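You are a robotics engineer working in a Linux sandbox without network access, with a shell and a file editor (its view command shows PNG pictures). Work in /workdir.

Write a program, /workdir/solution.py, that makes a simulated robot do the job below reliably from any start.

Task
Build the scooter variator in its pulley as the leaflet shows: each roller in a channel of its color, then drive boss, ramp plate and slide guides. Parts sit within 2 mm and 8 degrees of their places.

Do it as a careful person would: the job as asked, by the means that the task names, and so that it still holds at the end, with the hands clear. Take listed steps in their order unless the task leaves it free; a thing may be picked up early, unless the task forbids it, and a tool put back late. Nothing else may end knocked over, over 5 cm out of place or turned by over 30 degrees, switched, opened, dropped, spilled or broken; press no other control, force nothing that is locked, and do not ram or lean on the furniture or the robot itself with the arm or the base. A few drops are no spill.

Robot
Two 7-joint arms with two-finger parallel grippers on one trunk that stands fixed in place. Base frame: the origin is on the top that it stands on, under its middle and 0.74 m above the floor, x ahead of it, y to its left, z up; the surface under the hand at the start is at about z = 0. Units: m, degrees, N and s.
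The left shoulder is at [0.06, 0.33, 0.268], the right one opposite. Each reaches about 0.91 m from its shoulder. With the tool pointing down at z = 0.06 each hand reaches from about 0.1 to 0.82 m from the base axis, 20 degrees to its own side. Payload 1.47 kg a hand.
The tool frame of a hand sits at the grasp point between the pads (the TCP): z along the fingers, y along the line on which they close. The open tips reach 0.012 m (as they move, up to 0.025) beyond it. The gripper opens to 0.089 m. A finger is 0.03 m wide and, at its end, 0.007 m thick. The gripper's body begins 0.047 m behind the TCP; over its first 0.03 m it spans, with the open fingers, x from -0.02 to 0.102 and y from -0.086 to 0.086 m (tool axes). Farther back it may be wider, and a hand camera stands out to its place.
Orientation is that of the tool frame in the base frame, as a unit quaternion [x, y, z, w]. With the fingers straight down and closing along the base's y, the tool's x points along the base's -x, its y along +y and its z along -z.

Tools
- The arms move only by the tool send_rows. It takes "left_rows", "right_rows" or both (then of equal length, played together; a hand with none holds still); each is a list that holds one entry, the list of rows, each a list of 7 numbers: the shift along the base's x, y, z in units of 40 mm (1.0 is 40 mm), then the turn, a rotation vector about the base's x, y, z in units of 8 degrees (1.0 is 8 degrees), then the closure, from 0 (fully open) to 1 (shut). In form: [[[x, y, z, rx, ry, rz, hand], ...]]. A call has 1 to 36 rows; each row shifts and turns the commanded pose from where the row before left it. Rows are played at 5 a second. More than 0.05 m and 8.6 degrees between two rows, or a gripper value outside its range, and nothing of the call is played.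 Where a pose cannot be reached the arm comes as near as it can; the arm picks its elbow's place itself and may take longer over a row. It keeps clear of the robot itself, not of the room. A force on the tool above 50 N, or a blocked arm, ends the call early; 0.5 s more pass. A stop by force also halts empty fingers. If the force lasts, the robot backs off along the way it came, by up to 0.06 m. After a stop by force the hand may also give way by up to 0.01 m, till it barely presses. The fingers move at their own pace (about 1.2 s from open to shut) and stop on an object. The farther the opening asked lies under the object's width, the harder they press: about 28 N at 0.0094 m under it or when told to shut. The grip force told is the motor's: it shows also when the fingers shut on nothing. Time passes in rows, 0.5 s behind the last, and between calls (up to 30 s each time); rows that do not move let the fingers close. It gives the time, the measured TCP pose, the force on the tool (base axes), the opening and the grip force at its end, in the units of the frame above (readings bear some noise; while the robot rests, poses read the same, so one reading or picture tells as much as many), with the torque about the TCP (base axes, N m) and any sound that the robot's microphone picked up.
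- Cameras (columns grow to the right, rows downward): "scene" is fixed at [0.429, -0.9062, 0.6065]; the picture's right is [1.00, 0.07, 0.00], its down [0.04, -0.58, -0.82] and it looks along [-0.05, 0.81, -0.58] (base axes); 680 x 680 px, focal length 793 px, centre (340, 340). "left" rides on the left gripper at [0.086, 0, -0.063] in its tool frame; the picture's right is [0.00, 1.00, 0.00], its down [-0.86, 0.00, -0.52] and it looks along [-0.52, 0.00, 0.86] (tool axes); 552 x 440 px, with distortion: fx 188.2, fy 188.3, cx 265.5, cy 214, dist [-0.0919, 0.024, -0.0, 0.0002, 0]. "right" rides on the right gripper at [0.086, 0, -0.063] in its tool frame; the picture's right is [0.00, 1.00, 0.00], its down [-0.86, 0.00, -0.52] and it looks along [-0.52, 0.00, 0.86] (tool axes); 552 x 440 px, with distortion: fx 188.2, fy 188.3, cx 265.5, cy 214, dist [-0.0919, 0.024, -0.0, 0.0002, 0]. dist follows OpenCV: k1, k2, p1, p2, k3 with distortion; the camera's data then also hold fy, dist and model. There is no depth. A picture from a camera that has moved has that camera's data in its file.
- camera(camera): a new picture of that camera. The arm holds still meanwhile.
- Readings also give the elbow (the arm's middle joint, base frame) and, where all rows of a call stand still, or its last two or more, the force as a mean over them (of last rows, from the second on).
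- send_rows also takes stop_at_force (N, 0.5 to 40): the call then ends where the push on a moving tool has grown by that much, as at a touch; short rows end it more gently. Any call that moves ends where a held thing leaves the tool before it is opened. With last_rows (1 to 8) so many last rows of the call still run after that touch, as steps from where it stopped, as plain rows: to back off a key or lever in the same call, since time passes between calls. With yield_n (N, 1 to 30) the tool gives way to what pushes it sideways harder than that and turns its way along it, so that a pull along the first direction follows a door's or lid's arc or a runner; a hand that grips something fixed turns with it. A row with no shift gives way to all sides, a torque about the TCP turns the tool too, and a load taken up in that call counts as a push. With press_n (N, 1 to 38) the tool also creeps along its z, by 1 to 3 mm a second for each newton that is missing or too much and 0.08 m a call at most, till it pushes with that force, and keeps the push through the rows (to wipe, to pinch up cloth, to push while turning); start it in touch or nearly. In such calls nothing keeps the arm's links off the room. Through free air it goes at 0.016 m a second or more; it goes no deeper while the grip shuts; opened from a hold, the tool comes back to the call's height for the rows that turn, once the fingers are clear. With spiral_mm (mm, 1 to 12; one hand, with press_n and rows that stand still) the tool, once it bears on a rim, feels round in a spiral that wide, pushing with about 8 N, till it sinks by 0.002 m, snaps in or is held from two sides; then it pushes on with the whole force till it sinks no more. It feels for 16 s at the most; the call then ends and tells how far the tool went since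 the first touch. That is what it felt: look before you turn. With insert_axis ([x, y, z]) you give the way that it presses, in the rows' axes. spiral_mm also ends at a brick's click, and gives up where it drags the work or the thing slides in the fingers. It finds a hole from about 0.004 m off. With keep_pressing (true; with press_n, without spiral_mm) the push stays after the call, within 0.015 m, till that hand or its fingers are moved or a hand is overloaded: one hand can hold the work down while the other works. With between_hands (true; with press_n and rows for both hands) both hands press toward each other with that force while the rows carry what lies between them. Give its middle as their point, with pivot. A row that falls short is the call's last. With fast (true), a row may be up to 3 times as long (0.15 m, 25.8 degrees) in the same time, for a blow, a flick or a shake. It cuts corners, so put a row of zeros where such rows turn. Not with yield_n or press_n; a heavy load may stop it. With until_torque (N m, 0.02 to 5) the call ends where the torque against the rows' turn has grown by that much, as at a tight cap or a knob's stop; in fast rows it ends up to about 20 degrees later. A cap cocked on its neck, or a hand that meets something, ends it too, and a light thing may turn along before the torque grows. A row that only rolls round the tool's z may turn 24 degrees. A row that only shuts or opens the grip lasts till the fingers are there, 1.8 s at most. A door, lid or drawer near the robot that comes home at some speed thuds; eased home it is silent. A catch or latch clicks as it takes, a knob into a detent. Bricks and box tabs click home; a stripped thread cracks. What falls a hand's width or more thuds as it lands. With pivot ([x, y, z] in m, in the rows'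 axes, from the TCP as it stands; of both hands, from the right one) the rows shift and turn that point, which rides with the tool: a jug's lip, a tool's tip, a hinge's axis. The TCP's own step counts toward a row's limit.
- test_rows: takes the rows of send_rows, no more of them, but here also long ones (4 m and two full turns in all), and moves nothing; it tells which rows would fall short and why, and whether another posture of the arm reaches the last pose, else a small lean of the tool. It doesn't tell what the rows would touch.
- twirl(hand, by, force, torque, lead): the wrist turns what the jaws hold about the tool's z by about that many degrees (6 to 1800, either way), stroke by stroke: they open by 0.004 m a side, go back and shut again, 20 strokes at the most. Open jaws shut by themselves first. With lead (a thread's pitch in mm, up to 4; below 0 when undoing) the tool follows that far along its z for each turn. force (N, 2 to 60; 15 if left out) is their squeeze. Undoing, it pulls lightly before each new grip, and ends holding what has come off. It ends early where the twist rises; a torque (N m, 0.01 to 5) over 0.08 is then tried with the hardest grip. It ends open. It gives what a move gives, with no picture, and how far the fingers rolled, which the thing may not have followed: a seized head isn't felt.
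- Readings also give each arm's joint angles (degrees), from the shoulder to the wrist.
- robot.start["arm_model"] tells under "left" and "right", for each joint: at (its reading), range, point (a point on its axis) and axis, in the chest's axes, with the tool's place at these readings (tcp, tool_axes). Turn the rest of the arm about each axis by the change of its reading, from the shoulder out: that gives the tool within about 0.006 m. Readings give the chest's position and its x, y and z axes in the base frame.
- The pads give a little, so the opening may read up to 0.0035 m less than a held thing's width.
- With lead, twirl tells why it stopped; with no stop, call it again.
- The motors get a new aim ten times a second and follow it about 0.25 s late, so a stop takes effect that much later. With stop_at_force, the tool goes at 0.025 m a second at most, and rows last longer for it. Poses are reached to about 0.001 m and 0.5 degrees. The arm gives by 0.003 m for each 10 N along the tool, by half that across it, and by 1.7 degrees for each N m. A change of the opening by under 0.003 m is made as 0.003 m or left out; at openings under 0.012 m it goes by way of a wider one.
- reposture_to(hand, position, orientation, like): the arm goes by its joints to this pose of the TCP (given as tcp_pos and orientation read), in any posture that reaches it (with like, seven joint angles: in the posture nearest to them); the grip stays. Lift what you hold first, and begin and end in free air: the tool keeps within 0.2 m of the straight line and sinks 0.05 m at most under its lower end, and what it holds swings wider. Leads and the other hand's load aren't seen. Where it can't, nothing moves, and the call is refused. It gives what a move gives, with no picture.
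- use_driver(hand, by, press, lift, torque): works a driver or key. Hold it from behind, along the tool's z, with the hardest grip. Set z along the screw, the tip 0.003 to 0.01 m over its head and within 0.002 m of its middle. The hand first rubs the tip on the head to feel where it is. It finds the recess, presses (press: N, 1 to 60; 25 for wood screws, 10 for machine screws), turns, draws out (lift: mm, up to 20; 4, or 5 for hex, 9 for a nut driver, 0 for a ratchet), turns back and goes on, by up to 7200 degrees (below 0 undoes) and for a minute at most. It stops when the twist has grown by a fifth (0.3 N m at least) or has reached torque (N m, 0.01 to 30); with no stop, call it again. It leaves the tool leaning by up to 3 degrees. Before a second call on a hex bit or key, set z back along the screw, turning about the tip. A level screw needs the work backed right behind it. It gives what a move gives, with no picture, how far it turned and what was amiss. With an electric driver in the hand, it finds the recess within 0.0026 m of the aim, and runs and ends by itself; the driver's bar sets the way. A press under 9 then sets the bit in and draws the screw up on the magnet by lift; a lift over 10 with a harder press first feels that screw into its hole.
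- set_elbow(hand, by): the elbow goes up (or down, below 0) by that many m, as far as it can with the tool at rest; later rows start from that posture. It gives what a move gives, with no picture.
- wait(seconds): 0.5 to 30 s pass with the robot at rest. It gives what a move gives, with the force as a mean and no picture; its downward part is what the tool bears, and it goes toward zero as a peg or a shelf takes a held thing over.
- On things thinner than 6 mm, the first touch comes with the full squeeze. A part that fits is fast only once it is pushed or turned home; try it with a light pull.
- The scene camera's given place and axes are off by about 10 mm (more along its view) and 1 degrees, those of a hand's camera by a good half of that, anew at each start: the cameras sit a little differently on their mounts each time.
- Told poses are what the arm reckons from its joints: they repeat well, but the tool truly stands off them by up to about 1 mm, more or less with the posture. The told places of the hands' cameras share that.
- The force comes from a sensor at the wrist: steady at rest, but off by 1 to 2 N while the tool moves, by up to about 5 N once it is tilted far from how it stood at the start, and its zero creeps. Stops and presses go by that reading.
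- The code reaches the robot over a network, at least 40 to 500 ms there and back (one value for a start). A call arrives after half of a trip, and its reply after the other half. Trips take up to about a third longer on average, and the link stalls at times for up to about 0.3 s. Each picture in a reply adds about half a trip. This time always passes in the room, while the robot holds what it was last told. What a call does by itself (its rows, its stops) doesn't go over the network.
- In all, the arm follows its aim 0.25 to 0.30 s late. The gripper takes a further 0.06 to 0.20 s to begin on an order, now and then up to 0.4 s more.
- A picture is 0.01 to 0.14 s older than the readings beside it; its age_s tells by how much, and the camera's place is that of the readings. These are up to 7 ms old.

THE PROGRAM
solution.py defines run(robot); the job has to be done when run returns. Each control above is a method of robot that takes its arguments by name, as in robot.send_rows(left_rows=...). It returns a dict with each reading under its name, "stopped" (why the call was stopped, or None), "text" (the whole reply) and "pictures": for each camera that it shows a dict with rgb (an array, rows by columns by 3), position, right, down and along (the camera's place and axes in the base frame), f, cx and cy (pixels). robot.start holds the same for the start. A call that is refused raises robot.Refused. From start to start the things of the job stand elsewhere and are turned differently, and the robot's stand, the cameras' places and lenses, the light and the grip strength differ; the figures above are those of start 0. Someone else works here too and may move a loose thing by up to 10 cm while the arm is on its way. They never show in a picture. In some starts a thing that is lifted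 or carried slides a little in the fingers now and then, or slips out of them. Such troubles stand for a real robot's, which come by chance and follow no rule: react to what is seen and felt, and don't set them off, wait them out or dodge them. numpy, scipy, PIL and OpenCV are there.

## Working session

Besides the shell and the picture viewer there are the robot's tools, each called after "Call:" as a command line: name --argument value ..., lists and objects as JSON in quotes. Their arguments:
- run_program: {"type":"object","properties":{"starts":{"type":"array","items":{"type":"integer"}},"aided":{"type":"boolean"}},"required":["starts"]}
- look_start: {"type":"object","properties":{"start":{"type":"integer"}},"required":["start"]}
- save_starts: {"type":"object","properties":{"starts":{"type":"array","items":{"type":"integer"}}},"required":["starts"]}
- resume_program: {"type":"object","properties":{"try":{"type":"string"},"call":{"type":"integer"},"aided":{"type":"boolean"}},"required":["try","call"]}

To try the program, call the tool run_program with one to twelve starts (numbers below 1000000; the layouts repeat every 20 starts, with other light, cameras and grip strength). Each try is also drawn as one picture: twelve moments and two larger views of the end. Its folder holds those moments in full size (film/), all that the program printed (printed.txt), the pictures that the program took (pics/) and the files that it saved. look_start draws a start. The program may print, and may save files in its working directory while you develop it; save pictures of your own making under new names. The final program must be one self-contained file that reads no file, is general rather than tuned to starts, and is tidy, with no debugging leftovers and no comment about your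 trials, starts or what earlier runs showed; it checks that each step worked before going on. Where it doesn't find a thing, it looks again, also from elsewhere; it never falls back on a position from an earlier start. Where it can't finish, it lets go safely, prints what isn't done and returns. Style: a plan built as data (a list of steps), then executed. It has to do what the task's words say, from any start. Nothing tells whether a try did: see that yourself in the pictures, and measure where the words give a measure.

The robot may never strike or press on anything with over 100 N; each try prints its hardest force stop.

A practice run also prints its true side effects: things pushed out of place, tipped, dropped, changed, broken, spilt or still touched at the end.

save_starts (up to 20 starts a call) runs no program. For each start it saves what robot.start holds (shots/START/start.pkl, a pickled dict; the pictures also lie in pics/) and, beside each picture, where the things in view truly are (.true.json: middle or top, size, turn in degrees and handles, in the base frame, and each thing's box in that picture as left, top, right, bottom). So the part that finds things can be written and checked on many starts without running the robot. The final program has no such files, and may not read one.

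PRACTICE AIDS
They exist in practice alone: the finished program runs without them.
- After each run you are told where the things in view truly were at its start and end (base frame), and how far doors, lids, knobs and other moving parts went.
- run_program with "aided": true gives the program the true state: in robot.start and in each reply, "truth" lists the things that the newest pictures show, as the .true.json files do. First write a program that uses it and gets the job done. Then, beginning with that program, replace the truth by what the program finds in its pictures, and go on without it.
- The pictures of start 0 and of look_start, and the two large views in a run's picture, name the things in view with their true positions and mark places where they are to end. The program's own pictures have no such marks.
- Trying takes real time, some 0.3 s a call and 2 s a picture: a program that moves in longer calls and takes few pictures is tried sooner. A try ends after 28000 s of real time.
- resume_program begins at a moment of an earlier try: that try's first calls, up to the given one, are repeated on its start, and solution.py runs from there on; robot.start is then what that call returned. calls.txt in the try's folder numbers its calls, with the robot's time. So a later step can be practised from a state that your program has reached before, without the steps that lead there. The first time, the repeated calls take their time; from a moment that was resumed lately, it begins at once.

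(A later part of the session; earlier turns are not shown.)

```bash
cd /workdir && cat src/22_shapes.py src/24_pulley.py
```

```text
# ---------------------------------------------------------------- the parts' shapes

NOTCH_END, NOTCH_HALF_WIDTH = 40.0, 5.35     # in mm, like all figures of the shapes


@dataclass
class Solid:
    """A band between two loops of points, with a shade label for each face."""
    lower: np.ndarray
    upper: np.ndarray
    sides: list
    ends: tuple
    hollow: bool = False    # a gap with a shade of its own, which hides nothing


def tube(radius, z0, z1, sides, ends, count=24):
    return Solid(ring(radius, z0, count) * MM, ring(radius, z1, count) * MM,
                 [sides[i * len(sides) // count] for i in range(count)], ends)


def slotted(back, half_width, half_slot, z):
    half = [(back, half_width), (7.5, half_width), (7.5, half_slot), (-0.8, half_slot)]
    return np.array([(x, -y, z) for x, y in half] + [(x, y, z) for x, y in half[::-1]]) * MM


def plate_outline(z):
    """The plate's rim, dipping at the six ramps, with a notch at 0, 120 and 240 degrees."""
    notch = [(r, side * NOTCH_HALF_WIDTH, z) for r, side in ((52.75, -1), (NOTCH_END, -1), (NOTCH_END, 1), (52.75, 1))]
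    angles = np.array([12, 17, 30, 43, 48, 60, 72, 77, 90, 103, 108])
    dips = 6.5 * (abs(wrap(angles - 30, 60)) < 15)
    third = np.vstack([notch, polar(53, angles, z - dips)])
    return np.vstack([third @ turn("z", angle).T for angle in (0, 120, 240)]) * MM


SLOT = np.array([(-0.8, -2.3, 0), (7.5, -2.3, 0), (7.5, 2.3, 0), (-0.8, 2.3, 0)]) * MM
GUIDE_SIDES = [1, 2, 5, 6, 7, 2, 3, 4]
SHAPES = {
    "roller": [tube(10, -7.5, 7.5, [1], (2, 2))],
    "boss": [tube(13, 0, 32.5, [1, 2, 3, 4, 5, 6], (7, 7)), tube(16, 32.5, 34, [7], (7, 8)),
             tube(10, 34, 48.5, [9, 10, 11, 12, 13, 14], (7, 7)), tube(9.3, 48.5, 50, [15], (7, 16)),
             tube(5.8, 50, 50.01, [17], (17, 17))],
    "plate": [Solid(plate_outline(6.5), plate_outline(9), [1] * 45, (1, 1)),
              tube(16, 9, 19, [1], (1, 1)), tube(11, 19, 19.01, [2], (2, 2))],
    "guide": [Solid(slotted(-4.7, 4.4, 3.1, 0), slotted(-5.5, 5.1, 2.2, 5), GUIDE_SIDES, (8, 8)),
              Solid(slotted(-7.5, 8.5, 2.2, 5), slotted(-7.5, 8.5, 2.2, 15), GUIDE_SIDES, (8, 9)),
              Solid(SLOT, SLOT + 0.015 * UP, [10] * 4, (10, 10), hollow=True)],
}


def frame(axes=np.eye(3), origin=(0, 0, 0)):
    matrix = np.eye(4)
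    matrix[:3, :3], matrix[:3, 3] = axes, origin
    return matrix


def carry(matrix, points):
    return np.asarray(points) @ matrix[:3, :3].T + matrix[:3, 3]


def corners(shape):
    return np.vstack([loop for solid in shape for loop in (solid.lower, solid.upper)])


class Window:
    """The part of a view round a shape, to be compared with drawings of that shape."""
    FINE = 5

    def __init__(self, view, image, shape, where, margin):
        self.view, self.shape = view, shape
        pixels = view.project(carry(where, corners(shape)))
        self.low = np.clip(pixels.min(0) - margin, 0, view.size - 2).astype(int)
        high = np.clip(pixels.max(0) + margin + 1, self.low + 2, view.size).astype(int)
        self.size = high - self.low
        crop = np.s_[self.low[1]:high[1], self.low[0]:high[0]]
        self.image = np.atleast_3d(image[crop]).astype(np.float32)
        outline = np.zeros(self.size[::-1], np.uint8)
        cv2.fillConvexPoly(outline, cv2.convexHull(np.int32(pixels - self.low)), 1)
        near = cv2.distanceTransform(1 - outline, cv2.DIST_L2, 3) <= margin
        self.used = near & view.clear[crop]

    def labels(self, where):
        canvas = np.zeros(self.size[::-1] * self.FINE, np.uint8)
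        eye = carry(np.linalg.inv(where), self.view.position)
        for solid in sorted(self.shape, key=lambda s: (not s.hollow, -abs(eye[2] - (s.lower + s.upper)[:, 2].mean() / 2))):
            pixels = self.view.project(carry(where, [solid.lower, solid.upper]))
            lower, upper = np.rint(((pixels - self.low + 0.5) * self.FINE - 0.5) * 16).astype(np.int32)
            after = np.roll(np.arange(len(lower)), -1)
            middles = (solid.lower + solid.lower[after]) / 2
            normals = np.cross(solid.lower[after] - solid.lower, solid.upper - solid.lower)
            facing = ((eye - middles) * normals).sum(1) > 0
            for i in np.argsort(-norm(middles - eye)):
                if facing[i]:
                    quad = np.array([lower[i], lower[after[i]], upper[after[i]], upper[i]])
                    cv2.fillConvexPoly(canvas, quad, solid.sides[i], shift=4)
            if eye[2] < solid.lower[:, 2].min():
                cv2.fillPoly(canvas, [lower], solid.ends[0], shift=4)
            if eye[2] > solid.upper[:, 2].max():
                cv2.fillPoly(canvas, [upper], solid.ends[1], shift=4)
        return canvas

    def blurred(self, image, sigma):
        return cv2.GaussianBlur(image, (0, 0), sigma).reshape(*self.used.shape, -1)[self.used]

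    def drawing(self, labels, shades, sigma):
        shrunk = cv2.resize(shades[labels], tuple(self.size), interpolation=cv2.INTER_AREA)
        return self.blurred(shrunk, np.hypot(sigma, 0.5))

    def compare(self, where, sigma):
        """The shade of each face that fits best, and what then remains of the picture."""
        labels = self.labels(where)
        present = np.flatnonzero(np.bincount(labels.ravel()))
        cover = np.hstack([self.drawing(labels, np.float32(np.arange(20) == k), sigma) for k in present])
        seen = self.blurred(self.image, sigma)
        shades = np.zeros((20, seen.shape[1]), np.float32)
        shades[:] = mean = seen.mean(0) if len(seen) else 0
        shades[present] += np.linalg.solve(cover.T @ cover + 0.05 * np.eye(len(present)), cover.T @ (seen - mean))
        return shades, seen - cover @ shades[present], seen - mean


@dataclass
class Fit:
    where: np.ndarray
    misfit: float       # the share of the picture's contrast that the shape leaves unexplained
    shades: np.ndarray


def nudged(where, twist, pivot):
    axes = Rotation.from_rotvec(twist[3:], degrees=True).as_matrix()
    return frame(axes, pivot - axes @ pivot + twist[:3]) @ where


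def shift(direction, leeway=0.01):
    """A freedom for fit_shape: (trial step, likely size in steps)."""
    return np.r_[np.asarray(direction) * 0.3 * MM, 0, 0, 0], leeway / (0.3 * MM)


def spin(axis, leeway=30.0):
    return np.r_[0, 0, 0, np.asarray(axis) * 0.8], leeway / 0.8


ON_TOP = (shift([1, 0, 0]), shift([0, 1, 0]), spin(UP))


def fit_shape(views, paint, shape, where, freedoms=ON_TOP, blurs=(2.5, 1.3, 0.6)):
    """Moves the shape, within its freedoms, till its drawing matches paint(view) in all views."""
    steps = np.array([step for step, _ in freedoms])
    stiffness = np.array([leeway for _, leeway in freedoms]) ** -2.0
    start, pivot = where, carry(where, corners(shape)).mean(0)
    moved = np.zeros(len(steps))
    images = [paint(view) for view in views]
    for sigma in blurs:
        windows = [Window(v, image, shape, where, 3 + 3 * sigma) for v, image in zip(views, images)]
        for _ in range(6):
            normal, pull = np.diag(stiffness), -stiffness * moved
            compared = [window.compare(where, sigma) for window in windows]
            for window, (shades, rest, _) in zip(windows, compared):
                if not len(rest):
                    continue
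                ends = [[window.drawing(window.labels(nudged(start, (moved + way * unit) @ steps, pivot)), shades, sigma)
                         for way in (1, -1)] for unit in np.eye(len(steps))]
                slopes = np.array([(plus - minus).ravel() / 2 for plus, minus in ends])
                noise = (rest ** 2).mean() + 1e-6
                weights = 1 / (noise + rest.ravel() ** 2 / 6) / (8 + 12 * sigma ** 2)
                normal = normal + (slopes * weights) @ slopes.T
                pull = pull + (slopes * weights) @ rest.ravel()
            change = np.linalg.solve(normal, pull)
            moved = moved + change / max(1, abs(change).max() / (5 * sigma))
            where = nudged(start, moved @ steps, pivot)
            if abs(change).max() < 0.15 * sigma:
                break
    misfit = sum((rest ** 2).sum() for _, rest, _ in compared) + 1e-6
    return Fit(where, misfit / (sum((all_ ** 2).sum() for _, _, all_ in compared) + 1e-6), compared[-1][0])


# ---------------------------------------------------------------- the pulley

RIM_Z, HUB_Z, FIN_Z = 45.0 * MM, 46.0 * MM, 60.0 * MM
CHANNELS = {"red": (0, 120, 240), "yellow": (60, 180, 300)}
FINS, GUIDE_RADIUS = (30, 150, 270), 46.0 * MM


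@dataclass
class Edges:
    """Points at which a warm colour ends, with the ways out of that colour and along its edge."""
    points: np.ndarray
    outward: np.ndarray
    along: np.ndarray

    @classmethod
    def repeated(cls, rows, angles):
        return cls(*(np.vstack([np.array(vectors, float) @ t.T for t in turn("z", angles)]) for vectors in zip(*rows)))

    def find(self, view, where, reach):
        """Where they show, near their expected places: (whether each does, pixels, normals)."""
        points = carry(where, self.points)
        pixels = view.project(points)
        along, outward = (view.project(carry(where, self.points + 1e-4 * way)) - pixels
                          for way in (self.along, self.outward))
        normals = along[:, ::-1] * [1, -1] / norm(along)[:, None].clip(1e-9)
        normals *= np.sign((normals * outward).sum(1))[:, None]
        offsets = span(reach + 0.75, 0.25)
        line = pixels[:, None] + normals[:, None] * offsets[:, None]
        warmth = view.colours[..., 0] - view.colours[..., 2]
        profile = map_coordinates(warmth, [line[..., 1], line[..., 0]], order=3, prefilter=False)
        fall, offsets = profile[:, :-4] - profile[:, 4:], offsets[2:-2]
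        peak = fall[:, 1:-1].argmax(1) + 1
        before, top, after = (fall[np.arange(len(peak)), peak + k] for k in (-1, 0, 1))
        found = offsets[peak] + 0.125 * (before - after) / np.minimum(before - 2 * top + after, -1e-9)
        shows = (top >= np.maximum(before, after)) & (top > 0.05) & (view.sample(view.clear, points) > 0)
        return shows, pixels + normals * found[:, None], normals


def mark_edges(inner, outer, half_width, count):
    """The edges of a colour mark that runs from one (radius, z) to another."""
    inner, outer = (np.array([r, 0, z]) * MM for r, z in (inner, outer))
    radial, across = (outer - inner) / norm(outer - inner), np.array([0, 1.0, 0])
    for side in (-1, 1):
        for t in np.linspace(0.25, 0.75, count):
            yield inner + t * (outer - inner) + side * half_width * MM * across, side * across, radial
        for t in (-0.55, 0, 0.55):
            yield (outer if side > 0 else inner) + t * half_width * MM * across, side * radial, across


def plate_edges():
    """The edges of the plate's flat top in and between its notches."""
    radial, across = np.eye(3)[:2]
    for side in (-1, 1):
        for r in np.linspace(41.5, 51, 7):
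            yield np.array([r, side * NOTCH_HALF_WIDTH, 9]) * MM, -side * across, radial
        for y in (1, 2.3, 3.6):
            yield np.array([NOTCH_END, side * y, 9]) * MM, radial, across
        for angle in side * np.array([8.5, 12.5]), 60 + side * np.array([2.5, 7.5]):
            yield from zip(polar(52.5, angle, 9) * MM, polar(1, angle), polar(1, angle + 90))


MARKS = Edges.repeated([*mark_edges((56.9, 45.0), (60.0, 45.0), 6.05, 2),
                        *mark_edges((36.3, 28.2), (54.2, 34.5), 5.9, 4)], range(0, 360, 60))
PLATE_EDGES = Edges.repeated(list(plate_edges()), (0, 120, 240))


def pulley_frame(spot):
    """spot is (x, y, yaw of a red channel, height offset)."""
    return frame(turn("z", spot[2]), [spot[0], spot[1], spot[3]])


def hidden_in_pulley(eye, points):
    """Which points the pulley's own rim, hub or walls hide from the eye (in its frame)."""
    ways = (eye - points) / norm(eye - points)[:, None]
    path = points[:, None] + ways[:, None] * np.arange(0.004, 0.04, 0.001)[:, None]
    radius, z = norm(path[..., :2]), path[..., 2]
    aside = abs(radius * np.sin(np.radians(wrap(bearing(path), 60))))
    walls = (abs(aside - 0.0095) < 0.002) & (z < 0.0345 + 0.13 * radius) & (radius < 0.06)
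    return (walls | ((z < HUB_Z) & ((radius < 0.021) | (abs(radius - 0.058) < 0.003)))).any(1)


def fit_pulley(views, spots, mount=None, rim_only=False):
    """Refines the pulley's spot, starting from one guess for each view.

    With a mount, that is refined too and set on the views. Returns (spot, mount, the number
    of edges per view that agree)."""
    spot, calibrating = np.mean(spots, 0), mount is not None
    scale = np.array([MM, MM, 1, MM] + [MM, MM, MM, 1, 1, 1] * calibrating)
    origin = np.r_[spot[:3], 0, np.zeros(6 * calibrating)]
    leeway = np.array([50, 50, 50, 0.01 if calibrating else 1.0] + [10, 10, 10, 2, 2, 2] * calibrating)
    values = (np.r_[spot, mount if calibrating else []] - origin) / scale
    on_rim = MARKS.points[:, 2] > RIM_Z - MM

    def errors(values):
        now = origin + values * scale
        points = carry(pulley_frame(now[:4]), MARKS.points)
        result = []
        for view, (shows, pixels, normals) in zip(views, edges):
            if calibrating:
                view.set_mount(now[4:])
            result.append(((view.project(points) - pixels) * normals).sum(1)[shows])
        return np.concatenate(result + [0.3 * values / leeway])

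    for reach in (2.5, 1.5, 1.25):
        edges = [MARKS.find(view, pulley_frame(guess), reach) for view, guess in zip(views, spots)]
        for view, guess, (shows, _, _) in zip(views, spots, edges):
            eye = carry(np.linalg.inv(pulley_frame(guess)), view.position)
            shows &= on_rim if rim_only else on_rim | ~hidden_in_pulley(eye, MARKS.points)
        values = least_squares(errors, values, loss="soft_l1", f_scale=0.15).x
        agreeing = (abs(errors(values)[:-len(values)]) < 0.5).sum() / len(views)
        now = origin + values * scale
        spots = [now[:4]] * len(views)
    return now[:4], now[4:], agreeing


def fit_plate(view, where):
    """Refines the frame of a level plate by its notches. Returns it and how many edges agree."""
    eye = carry(np.linalg.inv(where), view.position)
    wall_shows = ((eye - PLATE_EDGES.points) * PLATE_EDGES.outward).sum(1) > 0
    edges = replace(PLATE_EDGES, points=PLATE_EDGES.points - 0.0025 * UP * wall_shows[:, None])

    def moved(values):
        return where @ frame(turn("z", values[2]), [values[0] * MM, values[1] * MM, 0])

    def errors(values):
        misses = ((view.project(carry(moved(values), edges.points)) - pixels) * normals).sum(1)
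        return np.r_[misses[shows], values / 30]

    fits = []
    for yaw in (0, -5, 5):
        values = np.array([0.0, 0.0, yaw])
        for reach in (5, 2.5, 1.5):
            shows, pixels, normals = edges.find(view, moved(values), reach)
            values = least_squares(errors, values, loss="soft_l1", f_scale=0.2).x
        fits.append((moved(values), (abs(errors(values)[:-3]) < 0.6).sum()))
    return max(fits, key=lambda fit: fit[1])


def notch_offsets(spot, plate):
    """For each fin, how far the plate's notch lies from its place there: (outward, sideways)."""
    notches = carry(np.linalg.inv(pulley_frame(spot)) @ plate, polar(GUIDE_RADIUS, (0, 120, 240)))
    offsets = {fin: (notches @ turn("z", fin))[:, :2] - [GUIDE_RADIUS, 0] for fin in FINS}
    return {fin: min(three, key=norm) for fin, three in offsets.items()}


def marks_pattern(rim_only=False):
    pattern = []
    for colour, angles in CHANNELS.items():
        turns = [turn("z", angle).T for angle in angles]
        rim = np.vstack([polar(58.4 * MM, [-3.5, 0, 3.5], RIM_Z) @ t for t in turns])
        floor = np.array([(r, y, 0.0155 + 0.35 * r) for r, y in lattice([0.039, 0.045, 0.051], [-0.004, 0.004])])
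        material = "gold" if colour == "yellow" else colour
        pattern.append((rim, material, 1))
        if not rim_only:
            pattern.append((np.vstack([floor @ t for t in turns]), material, 1))
    return pattern


def spot_pulley(views, spots):
    """The pulley's rough place among the spots, by its round look."""
    pattern = [(ring(0.005, 0.04, 5), "dark", 1), (ring(0.045, 0.032, 24), "red", 3),
               (ring(0.045, 0.032, 24), "gold", 1), (ring(0.028, 0.035, 12), "grey", 1),
               (ring(0.05, 0.04, 16), "mat", -1), (ring(0.073, 0.008, 16), "dark", 1),
               (ring(0.11, 0.0, 16), "mat", 1), (ring(0.028, 0.035, 12), "gold", -2)]
    return best_match(views, pattern, spots)


def match_marks(view, centre, reach, yaws, rim_only=False):
    """The spot near centre at which the colour marks fit the view best."""
    pattern = marks_pattern(rim_only)
    spots = lattice(span(reach, 0.002), span(reach, 0.002), yaws) + [*centre[:2], 0]
    spot, _ = best_match([view], pattern, spots)
    spot, score = best_match([view], pattern, spot + lattice(span(0.002, 0.0005), span(0.002, 0.0005), span(3, 0.75)))
    return np.r_[spot, 0.0], score / len(pattern)
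```

```bash
cd /workdir && cat src/30_room.py src/32_parts.py src/40_hand.py
```

```text
# ---------------------------------------------------------------- the room

LEAFLET_HALF_WIDTH, LEAFLET_HALF_DEPTH, LEAFLET_HEIGHT, LEAFLET_LEAN = 0.21, 0.0965, 0.265, 0.60


def leaflet_face(across, heights):
    across, z = lattice(across, heights).T
    return np.column_stack([across, z * LEAFLET_LEAN - LEAFLET_HALF_DEPTH, z])


def find_leaflet(views):
    """The leaflet's spot (x, y, yaw) and how well it fits."""
    def pattern(gap):
        across, heights = span(0.2, 0.04), np.linspace(0.03, 0.23, 4)
        inner, outer = LEAFLET_HALF_WIDTH - gap, LEAFLET_HALF_WIDTH + gap
        front = leaflet_face(across, [0]) - [0, gap, 0]
        return [(leaflet_face(across, [gap]), "paper", 1), (front, "mat", 1),
                (leaflet_face([-inner, inner], heights), "paper", 1),
                (leaflet_face([-outer, outer], heights), "paper", -1),
                (leaflet_face(across[::2], [LEAFLET_HEIGHT - gap]), "paper", 0.5),
                (leaflet_face(across[::2], [LEAFLET_HEIGHT + gap]), "paper", -0.5)]

    spots = lattice(np.arange(0.3, 0.85, 0.025), span(0.6, 0.025), np.arange(-180, 1, 7.5))
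    spot, score = best_match(views, pattern(0.02), spots)
    for gap, step in ((0.012, 0.008), (0.007, 0.003)):
        near = lattice(span(4 * step, step), span(4 * step, step), span(800 * step, 200 * step))
        spot, score = best_match(views, pattern(gap), spot + near)
    return spot, score


def mat_points(view):
    """Points on the outline of the bare mat, as far as the view shows it clearly."""
    mat = cv2.morphologyEx((view.looks["mat"] > 0.5).astype(np.uint8), cv2.MORPH_OPEN, np.ones((9, 9)))
    count, labels, stats, _ = cv2.connectedComponentsWithStats(mat)
    if count < 2:
        return np.zeros((0, 2))
    rows, columns = np.nonzero((labels == 1 + stats[1:, cv2.CC_STAT_AREA].argmax())[::3, ::3])
    points = view.at_height(np.column_stack([columns, rows]) * 3, 0.0)
    return points[norm(points - view.position) < 2.6 * view.position[2], :2]


SHOULDERS = {"left": np.array([0.06, 0.33, 0.268]), "right": np.array([0.06, -0.33, 0.268])}
ROBOT_POSTS = [(0.06, 0.33, 0.062, 0.33), (0.06, -0.33, 0.062, 0.33), (0.0, 0.0, 0.05, 0.12)]
CLUTTER_DEPTH, CLUTTER_HEIGHT = 0.17, 0.21


class Room:
    """What the hands keep clear of. Behind the leaflet, all beyond the mat seen so far is wall."""

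    def __init__(self, leaflet):
        self.from_leaflet = frame(turn("z", leaflet[2]), [*leaflet[:2], 0])
        self.backward = polar(1, leaflet[2] + 90 + span(9, 3))
        feet = carry(self.from_leaflet, lattice([-LEAFLET_HALF_WIDTH, LEAFLET_HALF_WIDTH], [LEAFLET_HALF_DEPTH], [0]))
        self.depths = (feet @ self.backward.T).max(0)

    def note_mat(self, view):
        self.depths = np.maximum(self.depths, (mat_points(view) @ self.backward[:, :2].T).max(0, initial=-1))

    def wall_gap(self, points):
        return (self.depths - points @ self.backward.T).min(-1)

    def leaflet_gap(self, points):
        across, back, z = np.moveaxis(carry(np.linalg.inv(self.from_leaflet), points), -1, 0)
        face = (z * LEAFLET_LEAN - LEAFLET_HALF_DEPTH - back) / np.hypot(1, LEAFLET_LEAN)
        gaps = np.stack([abs(across) - LEAFLET_HALF_WIDTH, face, z - LEAFLET_HEIGHT], -1)
        return np.where(gaps.max(-1) > 0, norm(gaps.clip(0)), gaps.max(-1))

    def gap(self, points, posts=()):
        """The room to spare round each point. posts are upright cylinders: (x, y, radius, top)."""
        wall, z = self.wall_gap(points), points[..., 2]
        posts = np.array([*ROBOT_POSTS, *posts])
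        beside = norm(points[..., None, :2] - posts[:, :2]) - posts[:, 2]
        return np.minimum.reduce([z, wall - 0.03, np.maximum(wall - CLUTTER_DEPTH, z - CLUTTER_HEIGHT),
                                  self.leaflet_gap(points) - 0.015,
                                  np.maximum(beside, z[..., None] - posts[:, 3]).min(-1)])


# ---------------------------------------------------------------- finding the parts

@dataclass(frozen=True)
class Kind:
    name: str
    shape: str
    material: str
    size: tuple         # least and greatest square root of the area that it covers in a picture
    middle: float       # the height at which it shows where it waits
    radius: float
    top: float

    @property
    def solids(self):
        return SHAPES[self.shape]

    def paint(self, view):
        """The image in which it stands out best."""
        return view.tints if self.shape in ("boss", "guide") else view.looks[self.material]


RED = Kind("red roller", "roller", "red", (0.011, 0.028), 0.020, 0.0115, 0.030)
YELLOW = Kind("yellow roller", "roller", "yellow", (0.011, 0.028), 0.020, 0.0115, 0.030)
BOSS = Kind("drive boss", "boss", "grey", (0.016, 0.046), 0.030, 0.016, 0.050)
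PLATE = Kind("ramp plate", "plate", "gold", (0.045, 0.115), 0.009, 0.053, 0.019)
GUIDE = Kind("slide guide", "guide", "dark", (0.011, 0.031), 0.007, 0.011, 0.015)
KINDS = (PLATE, BOSS, RED, YELLOW, GUIDE)

LYING, REST_Z = turn("x", -90), 0.010
# How each shape can come to rest, the usual way first: (axes, headings that look different).
ATTITUDES = {
    "roller": [(LYING, range(0, 180, 20)), (np.eye(3), [0])],
    "boss": [(np.eye(3), [0]), (turn("x", -84.7), range(0, 360, 20)), (turn("x", 180), [0])],
    "plate": [(np.eye(3), range(0, 120, 10))],
    "guide": [(turn(axis, angle), range(0, 360, 20))
              for axis, angle in (("x", 0), ("x", 180), ("x", 90), ("x", -90), ("y", 90), ("y", -90))],
}


@dataclass(eq=False)
class Part:
    kind: Kind
    position: np.ndarray
    doubt: float                # grows with the camera's distance and with an odd look
    where: np.ndarray = None    # its frame, once it has been examined
    clutter: list = field(default_factory=list)
    refused: list = field(default_factory=list)     # the (hand, direct) ways that have failed on it

    @property
    def post(self):
        return (*self.position[:2], self.kind.radius, self.kind.top)


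def blobs(view, kind):
    """The patches in a view that have the colour and size of this kind of part."""
    mask = (view.looks[kind.material] > 0.5) & view.clear
    mask = cv2.morphologyEx(mask.astype(np.uint8), cv2.MORPH_CLOSE, np.ones((3, 3)))
    _, _, stats, middles = cv2.connectedComponentsWithStats(mask)
    for k in np.flatnonzero(stats[1:, cv2.CC_STAT_AREA] >= 12) + 1:
        ray, right, down = view.rays(middles[k] + [[0, 0], [1, 0], [0, 1]])
        position = view.at_height(middles[k], kind.middle)
        distance = norm(position - view.position)
        size = distance * np.sqrt(stats[k, cv2.CC_STAT_AREA] * norm(np.cross(right - ray, down - ray)))
        if ray[2] < -0.4 and kind.size[0] < size < kind.size[1]:
            around = position * [1, 1, 0] + ring(kind.radius + 0.014, 0.0, 16)
            own, mat = (np.nan_to_num(view.sample(view.looks[name], around)).mean()
                        for name in ("gold" if kind is YELLOW else kind.material, "mat"))
            if kind.shape == "roller" and own < 0.35:
                yield Part(kind, position, distance)
            elif own < 0.35 and mat > 0.4:
                yield Part(kind, position, distance + 3 * (1 - mat))


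def crossing(views, points):
    """The point nearest to the lines of sight through these points, and how far they miss it."""
    ways = [(point - view.position) / norm(point - view.position) for view, point in zip(views, points)]
    across = [np.eye(3) - np.outer(way, way) for way in ways]
    point = np.linalg.solve(sum(across), sum(a @ view.position for a, view in zip(across, views)))
    return point, max(norm(a @ (point - view.position)) for a, view in zip(across, views))


def misfit_of(views, kind, where):
    compared = [Window(view, kind.paint(view), kind.solids, where, 7).compare(where, 1.3) for view in views]
    return sum((rest ** 2).sum() for _, rest, _ in compared) / sum((whole ** 2).sum() + 1e-9 for *_, whole in compared)


def refit(views, kind, where, tilting=False):
    freedoms = [shift([1, 0, 0]), shift([0, 1, 0]), shift(UP, 0.003)]
    turns = [np.eye(3)[k] for k in range(3)] if tilting else [UP]
    if kind.shape in ("roller", "boss"):
        turns = list(where[:3, :2].T) if tilting else turns[:int(abs(where[2, 2]) < 0.99)]
    return fit_shape(views, kind.paint, kind.solids, where, freedoms + [spin(axis) for axis in turns])


def rested(kind, where):
    """The frame, moved down or up onto the mat or the rollers' rest if it is near one of them."""
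    lowest = carry(where, corners(kind.solids))[:, 2].min()
    gap = min((lowest - z for z in ((0.0, REST_Z) if kind.shape == "roller" else (0.0,))), key=abs)
    return frame(origin=-gap * UP) @ where if gap < 0.004 else where


def identify(views, kind, centre):
    """The frame in which the part's shape fits the views best; the first looks down on it."""
    points, pixel = corners(kind.solids), views[0].project(centre)
    guesses = []
    for rank, (axes, headings) in enumerate(ATTITUDES[kind.shape]):
        turned = points @ axes.T
        middle, lowest = (turned.min(0) + turned.max(0)) / 2, turned[:, 2].min()
        resting = middle[2] - lowest
        for z, heading in lattice([resting] + [centre[2]] * int(centre[2] > resting + 0.004), headings):
            where = frame(turn("z", heading), views[0].at_height(pixel, z)) @ frame(axes, -middle)
            guesses.append((misfit_of(views, kind, where), rank, where))
    guesses.sort(key=lambda guess: guess[0])
    usual = [guess for guess in guesses if guess[1] == 0][:3]
    fits = [(refit(views, kind, where), rank) for _, rank, where in usual + [g for g in guesses[:8] if g[1]]]
    print("    hypotheses", [(rank, round(float(fit.misfit), 3)) for fit, rank in fits])
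    level = min(fits, key=lambda pair: pair[0].misfit * (1.15 if pair[1] else 1))[0]
    tilted = refit(views, kind, level.where, tilting=True)
    tilt = np.degrees(np.arccos(np.clip(tilted.where[2, :3] @ level.where[2, :3], -1, 1)))
    print("    tilted", round(tilt, 1), round(float(tilted.misfit), 3))
    return tilted if tilt > 7 and tilted.misfit < 0.8 * level.misfit else level


def clutter_round(views, kind, where):
    """Low posts for whatever lies or stands right next to a part."""
    points = carry(where, corners(kind.solids))
    cells = lattice(span(0.04, 0.004), span(0.04, 0.004), [0.008]) + points.mean(0) * [1, 1, 0]
    outline = cv2.convexHull(np.float32(views[0].project(points)))
    beside = [cv2.pointPolygonTest(outline, tuple(pixel), True) < -4 for pixel in views[0].project(cells)]
    taken = np.all([view.sample(view.looks["mat"], cells) < 0.3 for view in views], 0)
    return [(x, y, 0.002, 0.012) for x, y, _ in cells[taken & beside]]


# ---------------------------------------------------------------- moving a hand
# A pose is (x, y, z, yaw, lean): the TCP, the heading in which the camera looks, and the
# tool's turn from upright about the line on which the fingers close.

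DOWN = np.diag([-1.0, 1.0, -1.0])
FULL_OPENING, FINGER_HALF_WIDTH, CARRY_Z = 0.089, 0.015, 0.071
HAND_BALLS = np.array([
    (0, 0, -0.07, 0.028), (0, 0.035, -0.07, 0.028), (0, -0.035, -0.07, 0.028),
    (0, 0.02, -0.105, 0.04), (0, -0.02, -0.105, 0.04), (0, 0, -0.15, 0.046), (0, 0, -0.2, 0.048),
    (0, 0, -0.25, 0.052), (0.088, 0, -0.068, 0.024), (0.06, 0, -0.09, 0.014),
    (-0.042, 0.015, -0.09, 0.027), (-0.042, -0.015, -0.09, 0.027)])


def tool_axes(poses):
    return turn("z", poses[..., 3]) @ DOWN @ turn("y", poses[..., 4])


def tool_frame(pose):
    return frame(tool_axes(pose), pose[:3])


def pose_of(tool):
    yaw = bearing(tool[:3, 1]) - 90
    return np.r_[tool[:3, 3], wrap(yaw), np.degrees(np.arctan2(-tool[:3, 2] @ polar(1, yaw), -tool[2, 2]))]


def raised(pose, by):
    return pose + [0, 0, by, 0, 0]


def hand_balls(opening):
    """Balls (x, y, z, radius) in the tool frame that together cover the hand."""
    pad, tip = opening / 2, finger_reach(opening)
    finger = [(x, pad + radius, tip - back, radius)
              for radius, back, count in ((0.0035, 0.003, 6), (0.0045, 0.011, 5), (0.007, 0.019, 3), (0.008, 0.032, 2))
              for x in np.linspace(-1, 1, count) * (FINGER_HALF_WIDTH - radius)] + [(0, pad + 0.018, tip - 0.055, 0.017)]
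    return np.vstack([HAND_BALLS, finger, np.multiply(finger, [1, -1, 1, 1])])


def ball_centres(poses, balls):
    return poses[..., None, :3] + balls[:, :3] @ np.swapaxes(tool_axes(poses), -1, -2)


def in_steps(poses, step, degrees):
    """The way through the poses, from the first on, in steps no longer than these."""
    result = []
    for start, end in zip(poses, poses[1:]):
        change = np.r_[end[:3] - start[:3], wrap(end[3:] - start[3:])]
        count = int(np.ceil(max(norm(change[:3]) / step, norm(change[3:]) / degrees, 1)))
        result.append(start + change * np.arange(1, count + 1)[:, None] / count)
    return np.vstack(result)


def arc(centre, start, end, longer=False, least=0.0):
    """Points from start to end that wind round the centre, outside the least radius between the ends."""
    offsets = np.array([start, end]) - centre
    first, sweep = bearing(offsets[0]), wrap(bearing(offsets[1]) - bearing(offsets[0]))
    sweep -= longer * np.copysign(360, sweep)
    share = np.linspace(0, 1, max(5, int(abs(sweep) / 25) + 2))
    radii = norm(offsets[0]) * (1 - share) + norm(offsets[1]) * share
    radii[1:-1] = radii[1:-1].clip(least)
    return centre + polar(radii, first + sweep * share)[:, :2]


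class Hand:
    def __init__(self, robot, side):
        self.robot, self.side, self.shoulder = robot, side, SHOULDERS[side]
        self.mount, self.calibrated = np.zeros(6), False
        self.closure = 0.0
        self.load = None        # the Load between the fingers
        self.read(robot.start)

    def read(self, reply):
        orientation = Rotation.from_quat(reply[f"{self.side}_orientation"])
        self.tool = frame(orientation.as_matrix(), reply[f"{self.side}_tcp_pos"])
        self.pose = pose_of(self.tool)
        self.opening = reply[f"{self.side}_gripper_width"]
        self.force = np.array(reply[f"{self.side}_wrist_force"])

    def view_in(self, reply):
        return View(reply["pictures"][self.side], self.mount, self.tool, self.opening)

    def look(self):
        return self.view_in(self.robot.camera(camera=self.side))

    def rows(self, poses):
        axes = Rotation.from_matrix(np.concatenate([[self.tool[:3, :3]], tool_axes(poses)]))
        shifts = np.diff(np.vstack([self.pose[:3], poses[:, :3]]), axis=0) / 0.04
        turns = (axes[1:] * axes[:-1].inv()).as_rotvec(degrees=True) / 8
        return np.column_stack([shifts, turns, np.full(len(poses), self.closure)]).tolist()

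    def send(self, rows, **options):
        """Plays the rows; returns why the robot stopped early, if it did."""
        for first in range(0, len(rows), 36):
            reply = self.robot.send_rows(**{f"{self.side}_rows": [rows[first:first + 36]]}, **options)
            self.read(reply)
            if reply["stopped"]:
                return reply["stopped"]

    def still(self, count):
        return [[0.0] * 6 + [self.closure]] * count

    def move(self, *poses, step=0.035, rest=1, **options):
        step = step if self.load is None else min(step, 0.02)
        return self.send(self.rows(in_steps([self.pose, *poses], step, 8)) + self.still(rest), **options)

    def feel_to(self, pose, force):
        """Moves slowly to the pose; returns whether a touch stopped it."""
        return bool(self.move(pose, step=0.003, rest=0, stop_at_force=force))

    def home_in(self, pose):
        """Comes down on the pose in stages, each making up for what the last one missed."""
        for height in (0.006, 0.003, 0.0):
            self.move(raised(pose, height), step=0.015, rest=2)

    def set_opening(self, opening):
        self.closure = float(np.clip(1 - opening / FULL_OPENING, 0, 1))
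        self.send(self.still(1))

    def reaches(self, poses):
        rows = self.rows(np.array(poses))
        return "every row is in reach" in self.robot.test_rows(**{f"{self.side}_rows": [rows]})["text"].lower()

    def facing(self, point):
        """The yaw at which the wrist is in the middle of its range over this point."""
        return bearing(point[:2] - self.shoulder[:2]) + 180

    def roll(self, poses):
        """The wrist's last joint, roughly: 0 has the camera on the side away from the shoulder."""
        return wrap(poses[..., 3] - bearing(poses[..., :3] - self.shoulder) - 180)

    def slack(self, poses):
        """How far the poses are from the arm's limits: below 0 is out of reach, 1 is easy."""
        axes = tool_axes(poses)
        along = axes[..., 2]
        inward = self.shoulder - (poses[..., :3] - 0.247 * along)
        aside = inward - (inward * along).sum(-1, keepdims=True) * along
        stretch = norm(inward - 0.076 * aside / norm(aside)[..., None])
        roll = np.degrees(np.arccos(np.clip(-(axes[..., 0] * aside).sum(-1) / norm(aside), -1, 1)))
        return np.minimum.reduce([(stretch - 0.135) / 0.04, (0.642 - stretch) / 0.04, (156 - roll) / 40,
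                                  (norm(aside) - 0.12) / 0.04, np.ones_like(roll)])

    def balls(self):
        balls = hand_balls(FULL_OPENING * (1 - self.closure) if self.load is None else self.opening)
        return balls if self.load is None else np.vstack([balls, self.load.balls()])

    def aloft(self, pose, z=CARRY_Z):
        """The pose, raised till all of the hand and its load is above z."""
        balls = self.balls()
        return raised(pose, max(0.0, z - (ball_centres(pose, balls)[:, 2] - balls[:, 3]).min()))

    def ways(self, start, goal, gate=None):
        """Ways that lead up, across and down to the goal: round the shoulder, or straight.

        With a gate (centre, radius), the first ones stay outside that circle for as long as they can."""
        for height in (CARRY_Z, 0.15, 0.29):
            ends = np.array([self.aloft(start, height), self.aloft(goal, height)])
            tracks = [arc(self.shoulder[:2], *ends[:, :2]), np.linspace(*ends[:, :2], 5)]
            if gate and height == CARRY_Z:
                centre, radius = gate
                entry = centre + polar(radius, bearing(goal[:2] - centre))[:2]
                tracks = [np.vstack([arc(centre, start[:2], entry, longer, radius), goal[:2]])
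                          for longer in (False, True)] + tracks
            ends[:, 3] = self.roll(ends)
            for track in tracks:
                lengths = np.r_[0, np.cumsum(norm(np.diff(track, axis=0)) + 1e-6)]
                way = ends[0] + (ends[1] - ends[0]) * lengths[:, None] / lengths[-1]
                way[:, :2] = track
                way[:, 3] += bearing(way[:, :3] - self.shoulder) + 180
                yield np.vstack([way, goal])
```

```bash
cd /workdir && cat src/45_grips.py src/50_checks.py dev/debug.py dev/build.sh dev/res.sh dev/ld.py dev/sh.py
```

```text
# ---------------------------------------------------------------- holding a part

@dataclass(frozen=True)
class Pinch:
    """A place where the pads can hold a part, in the part's frame."""
    width: float
    face: np.ndarray            # points midway between the two faces that the pads press on
    depth: float                # how far the finger tips go beyond the middle of these
    line: tuple = None          # along which the fingers close; None is any line across the part's z
    collar: tuple = ()          # (radius, z) of rings that stand out beside the pads


def on_axis(low, high):
    return lattice([0], [0], np.linspace(low, high, 6)) * MM


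# The first pinch of each shape is the one with which it is seated.
PINCHES = {
    "roller": [Pinch(0.015, np.vstack([ring(0.005, 0, 6), ring(0.008, 0, 12)]), 0.0, (0, 0, 1)),
               Pinch(0.020, on_axis(-6, 6), 0.003)],
    "boss": [Pinch(0.020, on_axis(38, 47), 0.0065, collar=((0.016, 0.034),)),
             Pinch(0.026, on_axis(4, 24), 0.004, collar=((0.016, 0.034),)),
             Pinch(0.032, on_axis(32.5, 34), 0.006)],
    "plate": [Pinch(0.032, on_axis(12, 17), 0.004, collar=((0.021, 0.009), (0.028, 0.009)))],
    "guide": [Pinch(0.017, lattice([-5, 0, 5], [0], [7, 10, 13]) * MM, 0.0035, (0, 1, 0)),
              Pinch(0.015, lattice([0], [-6, 0, 6], [7, 10, 13]) * MM, 0.0035, (1, 0, 0)),
              Pinch(0.015, lattice([-3, 1, 5], [-3.5, 3.5], [7.5]) * MM, 0.002, (0, 0, 1))],
}
LEANS = (-22, -12, 0, 12, 24, 36, 50)


@dataclass
class Load:
    kind: Kind
    where: np.ndarray   # the part's frame in the tool frame

    @property
    def points(self):
        return carry(self.where, corners(self.kind.solids))

    def balls(self):
        return np.column_stack([self.points[::3], np.full(len(self.points[::3]), 0.001)])

    def pose_for(self, where):
        return pose_of(where @ np.linalg.inv(self.where))


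@dataclass
class Grasp:
    pose: np.ndarray
    width: float
    opening: float
    cover: float        # the share of the part's face that the pads cover


def load_of(kind, tool, where):
    """What a tool holds that has closed on a part. The pads centre it and square it up."""
    held = np.linalg.inv(tool) @ where
    if kind.shape == "roller" and abs(held[1, 2]) > 0.9:
        held[:3, :3], held[1, 3] = DOWN @ LYING, 0.0
    elif tilt_of(kind, where[2, 2]) < 3 and abs(tool[2, 2]) > 0.999:
        yaw = bearing(where[:3, 0]) - pose_of(tool)[3]
        held[:3, :3], held[1, 3] = DOWN @ turn("z", 90 * round(yaw / 90) if kind is GUIDE else yaw), 0.0
    return Load(kind, held)


def tilt_of(kind, rise):
    """How far a part is from the attitude in which it is seated, from the rise of its own z."""
    angle = np.degrees(np.arccos(np.clip(rise, -1, 1)))
    return abs(angle - 90) if kind.shape == "roller" else angle


def pinch_poses(kind, pinch, where, direct):
    """The poses that put the pads on a pinch, and how much of its face each covers.

    The direct ones hold the part so that it can go straight into the pulley."""
    if pinch.line is None:
        upright = abs(where[2, 2]) > 0.96
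        yaws = bearing(where[:3, 0 if upright else 2]) + np.arange(0, 360, 30 if upright else 180)
    else:
        line = where[:3, :3] @ pinch.line
        yaws = bearing(line) + np.array([90, -90] if abs(line[2]) < 0.45 else [])
    if not direct:
        choices = LEANS, span(0.008, 0.008), span(0.006, 0.003)
    elif kind.shape == "roller":
        choices = LEANS[:-1], [0], [0, -0.003]
    else:
        choices = [0], [0], [0]
    yaw, lean, aside, deeper = lattice(yaws, *choices).T
    reach, poses = finger_reach(pinch.width), np.column_stack([np.zeros((len(yaw), 3)), yaw, lean])
    axes = tool_axes(poses)
    offsets = np.column_stack([aside, 0 * aside, pinch.depth + deeper - reach])
    poses[:, :3] = carry(where, pinch.face.mean(0)) + np.einsum("nij,nj->ni", axes, offsets)

    def in_tool(points):
        return np.moveaxis((carry(where, points) - poses[:, None, :3]) @ axes, -1, 0)

    x, _, z = in_tool(pinch.face)
    cover = ((abs(x) < FINGER_HALF_WIDTH - 0.0015) & (z < reach - 0.0018)).mean(1)
    for radius, height in pinch.collar:
        x, y, z = in_tool(ring(radius, height, 36))
        cover[((abs(x) < FINGER_HALF_WIDTH + 0.001) & (z < reach + 0.001) & (abs(y) > pinch.width / 2)).any(1)] = 0
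    return poses[cover > 0.15], cover[cover > 0.15]


# ---------------------------------------------------------------- the seats

@dataclass(frozen=True)
class Seat:
    origin: tuple       # where the part's frame comes, for a seat at angle 0 in the pulley's frame
    turns: tuple        # its axes there, all alike by its symmetry
    entry: float        # the height above that from which it can touch the pulley
    force: float


SEATS = {
    "roller": Seat((0.042, 0, 0.046), tuple(turn("z", flip) @ turn("y", lean) @ LYING
                                            for flip in (0, 180) for lean in (0, 12, -12)), 0.008, 4),
    "boss": Seat((0, 0, 0.016), tuple(turn("z", range(0, 360, 30))), 0.033, 12),
    "plate": Seat((0, 0, 0.0455), tuple(turn("z", FINS)), 0.017, 12),
    "guide": Seat((0.046, 0, 0.0495), (np.eye(3),), 0.013, 12),
}


# ---------------------------------------------------------------- checking the work
# seat is a frame on the pulley's axis, at the mat's height, with x towards the part's place.

PLATE_TOP, GUIDE_TOP = 0.054, 0.0637


def share(view, material, points):
    """How much of these points, as far as they are seen, shows the material."""
    values = view.sample(np.where(view.clear, view.looks[material], np.nan), points)
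    return np.nansum(values) / max(np.isfinite(values).sum(), 1)


def covered(view, spot):
    return share(view, "gold", carry(pulley_frame(spot), ring(0.036, PLATE_TOP, 36))) > 0.6


def roller_sits(view, seat, kind):
    """Whether a roller lies at the foot of this channel, and between its walls."""
    angle, across = lattice(np.radians([-48, -25, 0, 25]), [-0.005, 0, 0.005]).T
    top = carry(seat, np.column_stack([0.030 + 0.01 * np.sin(angle), across, 0.036 + 0.01 * np.cos(angle)]))
    walls = carry(seat, lattice([0.026, 0.030, 0.034], [-0.0105, 0.0105], [0.040]))
    shares = [share(view, kind.material, points) for points in (top[:3], top[3:], walls)]
    print("    roller", np.round(shares, 2))
    return shares[0] > 0.5 and shares[1] > 0.75 and shares[2] < 0.3


def boss_sits(view, seat):
    """Whether the boss's bright end, with its dark hole, shows over the bore."""
    hole, end = (np.median(view.sample(view.colours[..., 1], carry(seat, ring(radius, 0.066, 16))))
                 for radius in (0.003, 0.0078))
    print("    boss", hole, end)
    return end > 2 * hole + 0.1


def guide_misses(view, seat):
    """How far a guide's top edges show from their places, where the plate is behind them."""
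    rows = [((GUIDE_RADIUS + x, side * 0.0085, GUIDE_TOP), (0, -side, 0), (1, 0, 0))
            for side in (-1, 1) for x in (-0.005, -0.0035, -0.002)]
    edges = Edges.repeated(rows, [0])
    eye = carry(np.linalg.inv(seat), view.position)
    shows, pixels, _ = edges.find(view, seat, 5)
    found = carry(np.linalg.inv(seat), view.at_height(pixels, seat[2, 3] + GUIDE_TOP))
    misses = np.where(shows, ((found - edges.points) * edges.outward).sum(1), 0.01)
    return np.median(misses[((eye - edges.points) * edges.outward).sum(1) > 0].reshape(-1, 3), axis=1)


def lumps(view, mask, spot, z, width):
    """The patches of a mask over the pulley that are at least this wide: (place, heading of the short side)."""
    cell, ticks = 0.0005, span(0.066, 0.0005)
    cells = carry(pulley_frame(spot), lattice(ticks, ticks, [z])).reshape(len(ticks), -1, 3)
    plan = np.uint8(view.sample(mask, cells) > 0.5)
    cv2.drawContours(plan, cv2.findContours(plan, cv2.RETR_EXTERNAL, cv2.CHAIN_APPROX_NONE)[0], -1, 1, -1)
    disc = cv2.getStructuringElement(cv2.MORPH_ELLIPSE, (int(width / cell) | 1,) * 2)
    count, labels = cv2.connectedComponents(cv2.morphologyEx(plan, cv2.MORPH_OPEN, disc))
    for k in range(1, count):
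        points = cells[labels == k]
        yield points.mean(0), bearing(np.linalg.eigh(np.cov(points[:, :2].T))[1][:, 0])


# ======== development hooks ========
import pickle, traceback, inspect, base64, time as _time
np.set_printoptions(suppress=True, linewidth=200)
_LOG, _SHOP, _STATES, _CALLS = [], [], {}, [0]
class _Robot:
    def __init__(s, r): s._r = r; s.start = r.start
    def __getattr__(s, n):
        f = getattr(s._r, n)
        def g(**k):
            _CALLS[0] += 1; d = f(**k)
            if d.get('stopped'): print('    [call %d stop] %s' % (_CALLS[0], d['stopped'][:200]))
            if 'sound' in d['text'].lower() or 'click' in d['text'].lower(): print('    [sound]', [l for l in d['text'].split('\n') if 'sound' in l.lower() or 'click' in l.lower()])
            return d
        return g
def _logged_look(self):
    reply = self.robot.camera(camera=self.side)
    v = self.view_in(reply)
    _LOG.append(dict(tag=inspect.stack()[1].function, side=self.side, pic=v.picture, tool=self.tool, w=self.opening, mount=self.mount.copy(),
                     load=None if self.load is None else (self.load.kind.name, self.load.where.copy()), truth=reply.get('truth'),
                     pulley=None if _SHOP[0].pulley is None else _SHOP[0].pulley.copy(), call=_CALLS[0], done=len(_SHOP[0].done)))
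    note = ''
    if reply.get('truth') and _LOG[-1]['tag'] in ('seat_guide', 'seat_plate', 'seat', 'review', 'check_guide') :
        P = [t for t in reply['truth'] if t['name'] == 'variator pulley']
        for t in reply['truth']:
            if P and t['name'] in ('slide guide', 'ramp plate') and t['centre'][2] > 0.04:
                d = np.subtract(t['centre'], P[0]['centre'])
                note += ' %s r%.1f z%.0f tilt%d yaw%d;' % (t['name'][-5:], norm(d[:2]) * 1e3, t['centre'][2] * 1e3, t['tilt'], wrap(t['yaw'] - P[0]['yaw'] - 30 * (t['name'] == 'slide guide'), 120))
    print('    [pic %d %s]' % (len(_LOG) - 1, _LOG[-1]['tag']) + note)
    return v
Hand.look = _logged_look
_init = Workshop.__init__
def _shop_init(self, robot):
    _SHOP.append(self); _init(self, robot)
Workshop.__init__ = _shop_init
def _reaches(self, poses):
    rows = self.rows(np.array(poses))
    t = self.robot.test_rows(**{f"{self.side}_rows": [rows]})["text"]
    ok = "every row is in reach" in t.lower()
    if not ok: print('    [unreach]', np.round(poses[-1], 3), len(rows), t[:230])
    return ok
Hand.reaches = _reaches
_attempt = Workshop.attempt
def _saving_attempt(s, step):
    for h in s.hands[:1]: h.send(h.still(1))
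    _STATES[_CALLS[0]] = dict(pulley=s.pulley.copy(), done=[PLAN.index(d) for d in s.done], room=dict(s.room.__dict__), bare=np.packbits(s.bare),
        parts=[(KINDS.index(p.kind), p.position, p.doubt) for p in s.parts], hand=s.hands.index(s.hand),
        hands=[(h.mount, h.calibrated, h.closure) for h in s.hands])
    print('    [state at call %d, cpu %.0f]' % (_CALLS[0], _time.process_time()))
    return _attempt(s, step)
Workshop.attempt = _saving_attempt
def _restore(robot, blob):
    d = pickle.loads(base64.b64decode(blob)); s = Workshop(robot)
    s.pulley = d['pulley']; s.done = [PLAN[i] for i in d['done']]; s.room = Room(np.zeros(3)); s.room.__dict__.update(d['room'])
    s.bare = np.unpackbits(d['bare'])[:s.bare.size].reshape(s.bare.shape) > 0
    s.parts = [Part(KINDS[k], p, u) for k, p, u in d['parts']]; s.hand = s.hands[d['hand']]
    for h, (m, c, cl) in zip(s.hands, d['hands']): h.mount, h.calibrated, h.closure = m, c, cl
    return s
_run = run
def run(robot):
    try:
        _run(_Robot(robot))
    except Exception:
        print(traceback.format_exc())
    finally:
        pickle.dump(_LOG, open('log.pkl', 'wb')); pickle.dump(_STATES, open('states.pkl', 'wb'))
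#!/bin/bash
cd /workdir
if [ "$1" = final ]; then cat src/*.py > solution.py; else cat src/*.py dev/debug.py $1 > solution.py; fi
python3 -c "import ast;ast.parse(open('solution.py').read())" && wc -l solution.py
#!/bin/bash
# res.sh RUN CALL [extra.py]
cd /workdir
python3 - "$@" <<'P' > /tmp/res.py
import sys,pickle,glob,base64
run,call=int(sys.argv[1]),int(sys.argv[2])
d=pickle.load(open(glob.glob(f'/workdir/runs/{run:03d}_*/states.pkl')[0],'rb'))[call]
print('_BLOB=%r'%base64.b64encode(pickle.dumps(d)))
print('def _run(robot):\n    _CALLS[0]=%d\n    work(_restore(robot,_BLOB))'%call)
if len(sys.argv)>3: print(open(sys.argv[3]).read())
P
dev/build.sh /tmp/res.py
import glob,pickle,json,sys,time
import numpy as np
np.set_printoptions(suppress=True,linewidth=200)
exec(compile(''.join(open(f).read() for f in sorted(glob.glob('/workdir/src/*.py'))),'solution_src','exec'))
sys.path.insert(0,'/workdir/dev')
from vw import *
def truth(i):
    th={}
    for cam in ('scene','left','right'):
        for t in json.load(open(f'/workdir/shots/{i}/pics/000_{cam}.true.json'))['things']: th.setdefault((t['name'],tuple(t['centre'])),t)
    return list(th.values())
def start(i): return pickle.load(open(f'/workdir/shots/{i}/start.pkl','rb'))
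def mk(l): return View(l['pic'],l['mount'],l['tool'],l['w'])
def zoom(v,centre,h,z,gamma=.6):
    c=v.project(np.array(centre)); lo=np.round(c).astype(int)-h
    im=cv2.copyMakeBorder(v.picture['rgb'],200,200,200,200,0)[lo[1]+200:lo[1]+200+2*h,lo[0]+200:lo[0]+200+2*h]
    im=(255*(cv2.resize(im,None,fx=z,fy=z,interpolation=cv2.INTER_CUBIC)/255.)**gamma).astype(np.uint8)
    def line(pts,col=(0,255,255),closed=True):
        cv2.polylines(im,[np.int32(((v.project(np.array(pts))-lo+.5)*z-.5)*16)],closed,col,1,cv2.LINE_AA,4)
    return im,line
def outline(v,shape,where,h=25,z=8,gamma=.55,draw=True):
    im,line=zoom(v,carry(where,corners(shape)).mean(0),h,z,gamma)
    if draw:
        for s in shape: line(carry(where,s.upper)); line(carry(where,s.lower),(255,0,255))
    return im
import sys; sys.path.insert(0,'/workdir/dev')
from vw import *
run=sys.argv[1]; L=load(run); idx=[int(a) for a in sys.argv[2].split(',')]
h=int(sys.argv[3]) if len(sys.argv)>3 else 110; cy=int(sys.argv[4]) if len(sys.argv)>4 else 240
ims=[]
for i in idx:
    im=crop(L[i]['pic']['rgb'],L[i]['pic']['cx'],cy,h,1,0.7); im=cv2.resize(im,(500,500),interpolation=cv2.INTER_CUBIC)
    cv2.putText(im,f"{i} {L[i]['tag']}",(5,20),0,0.7,(255,0,255),2); ims.append(im)
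mont(ims,3)
```

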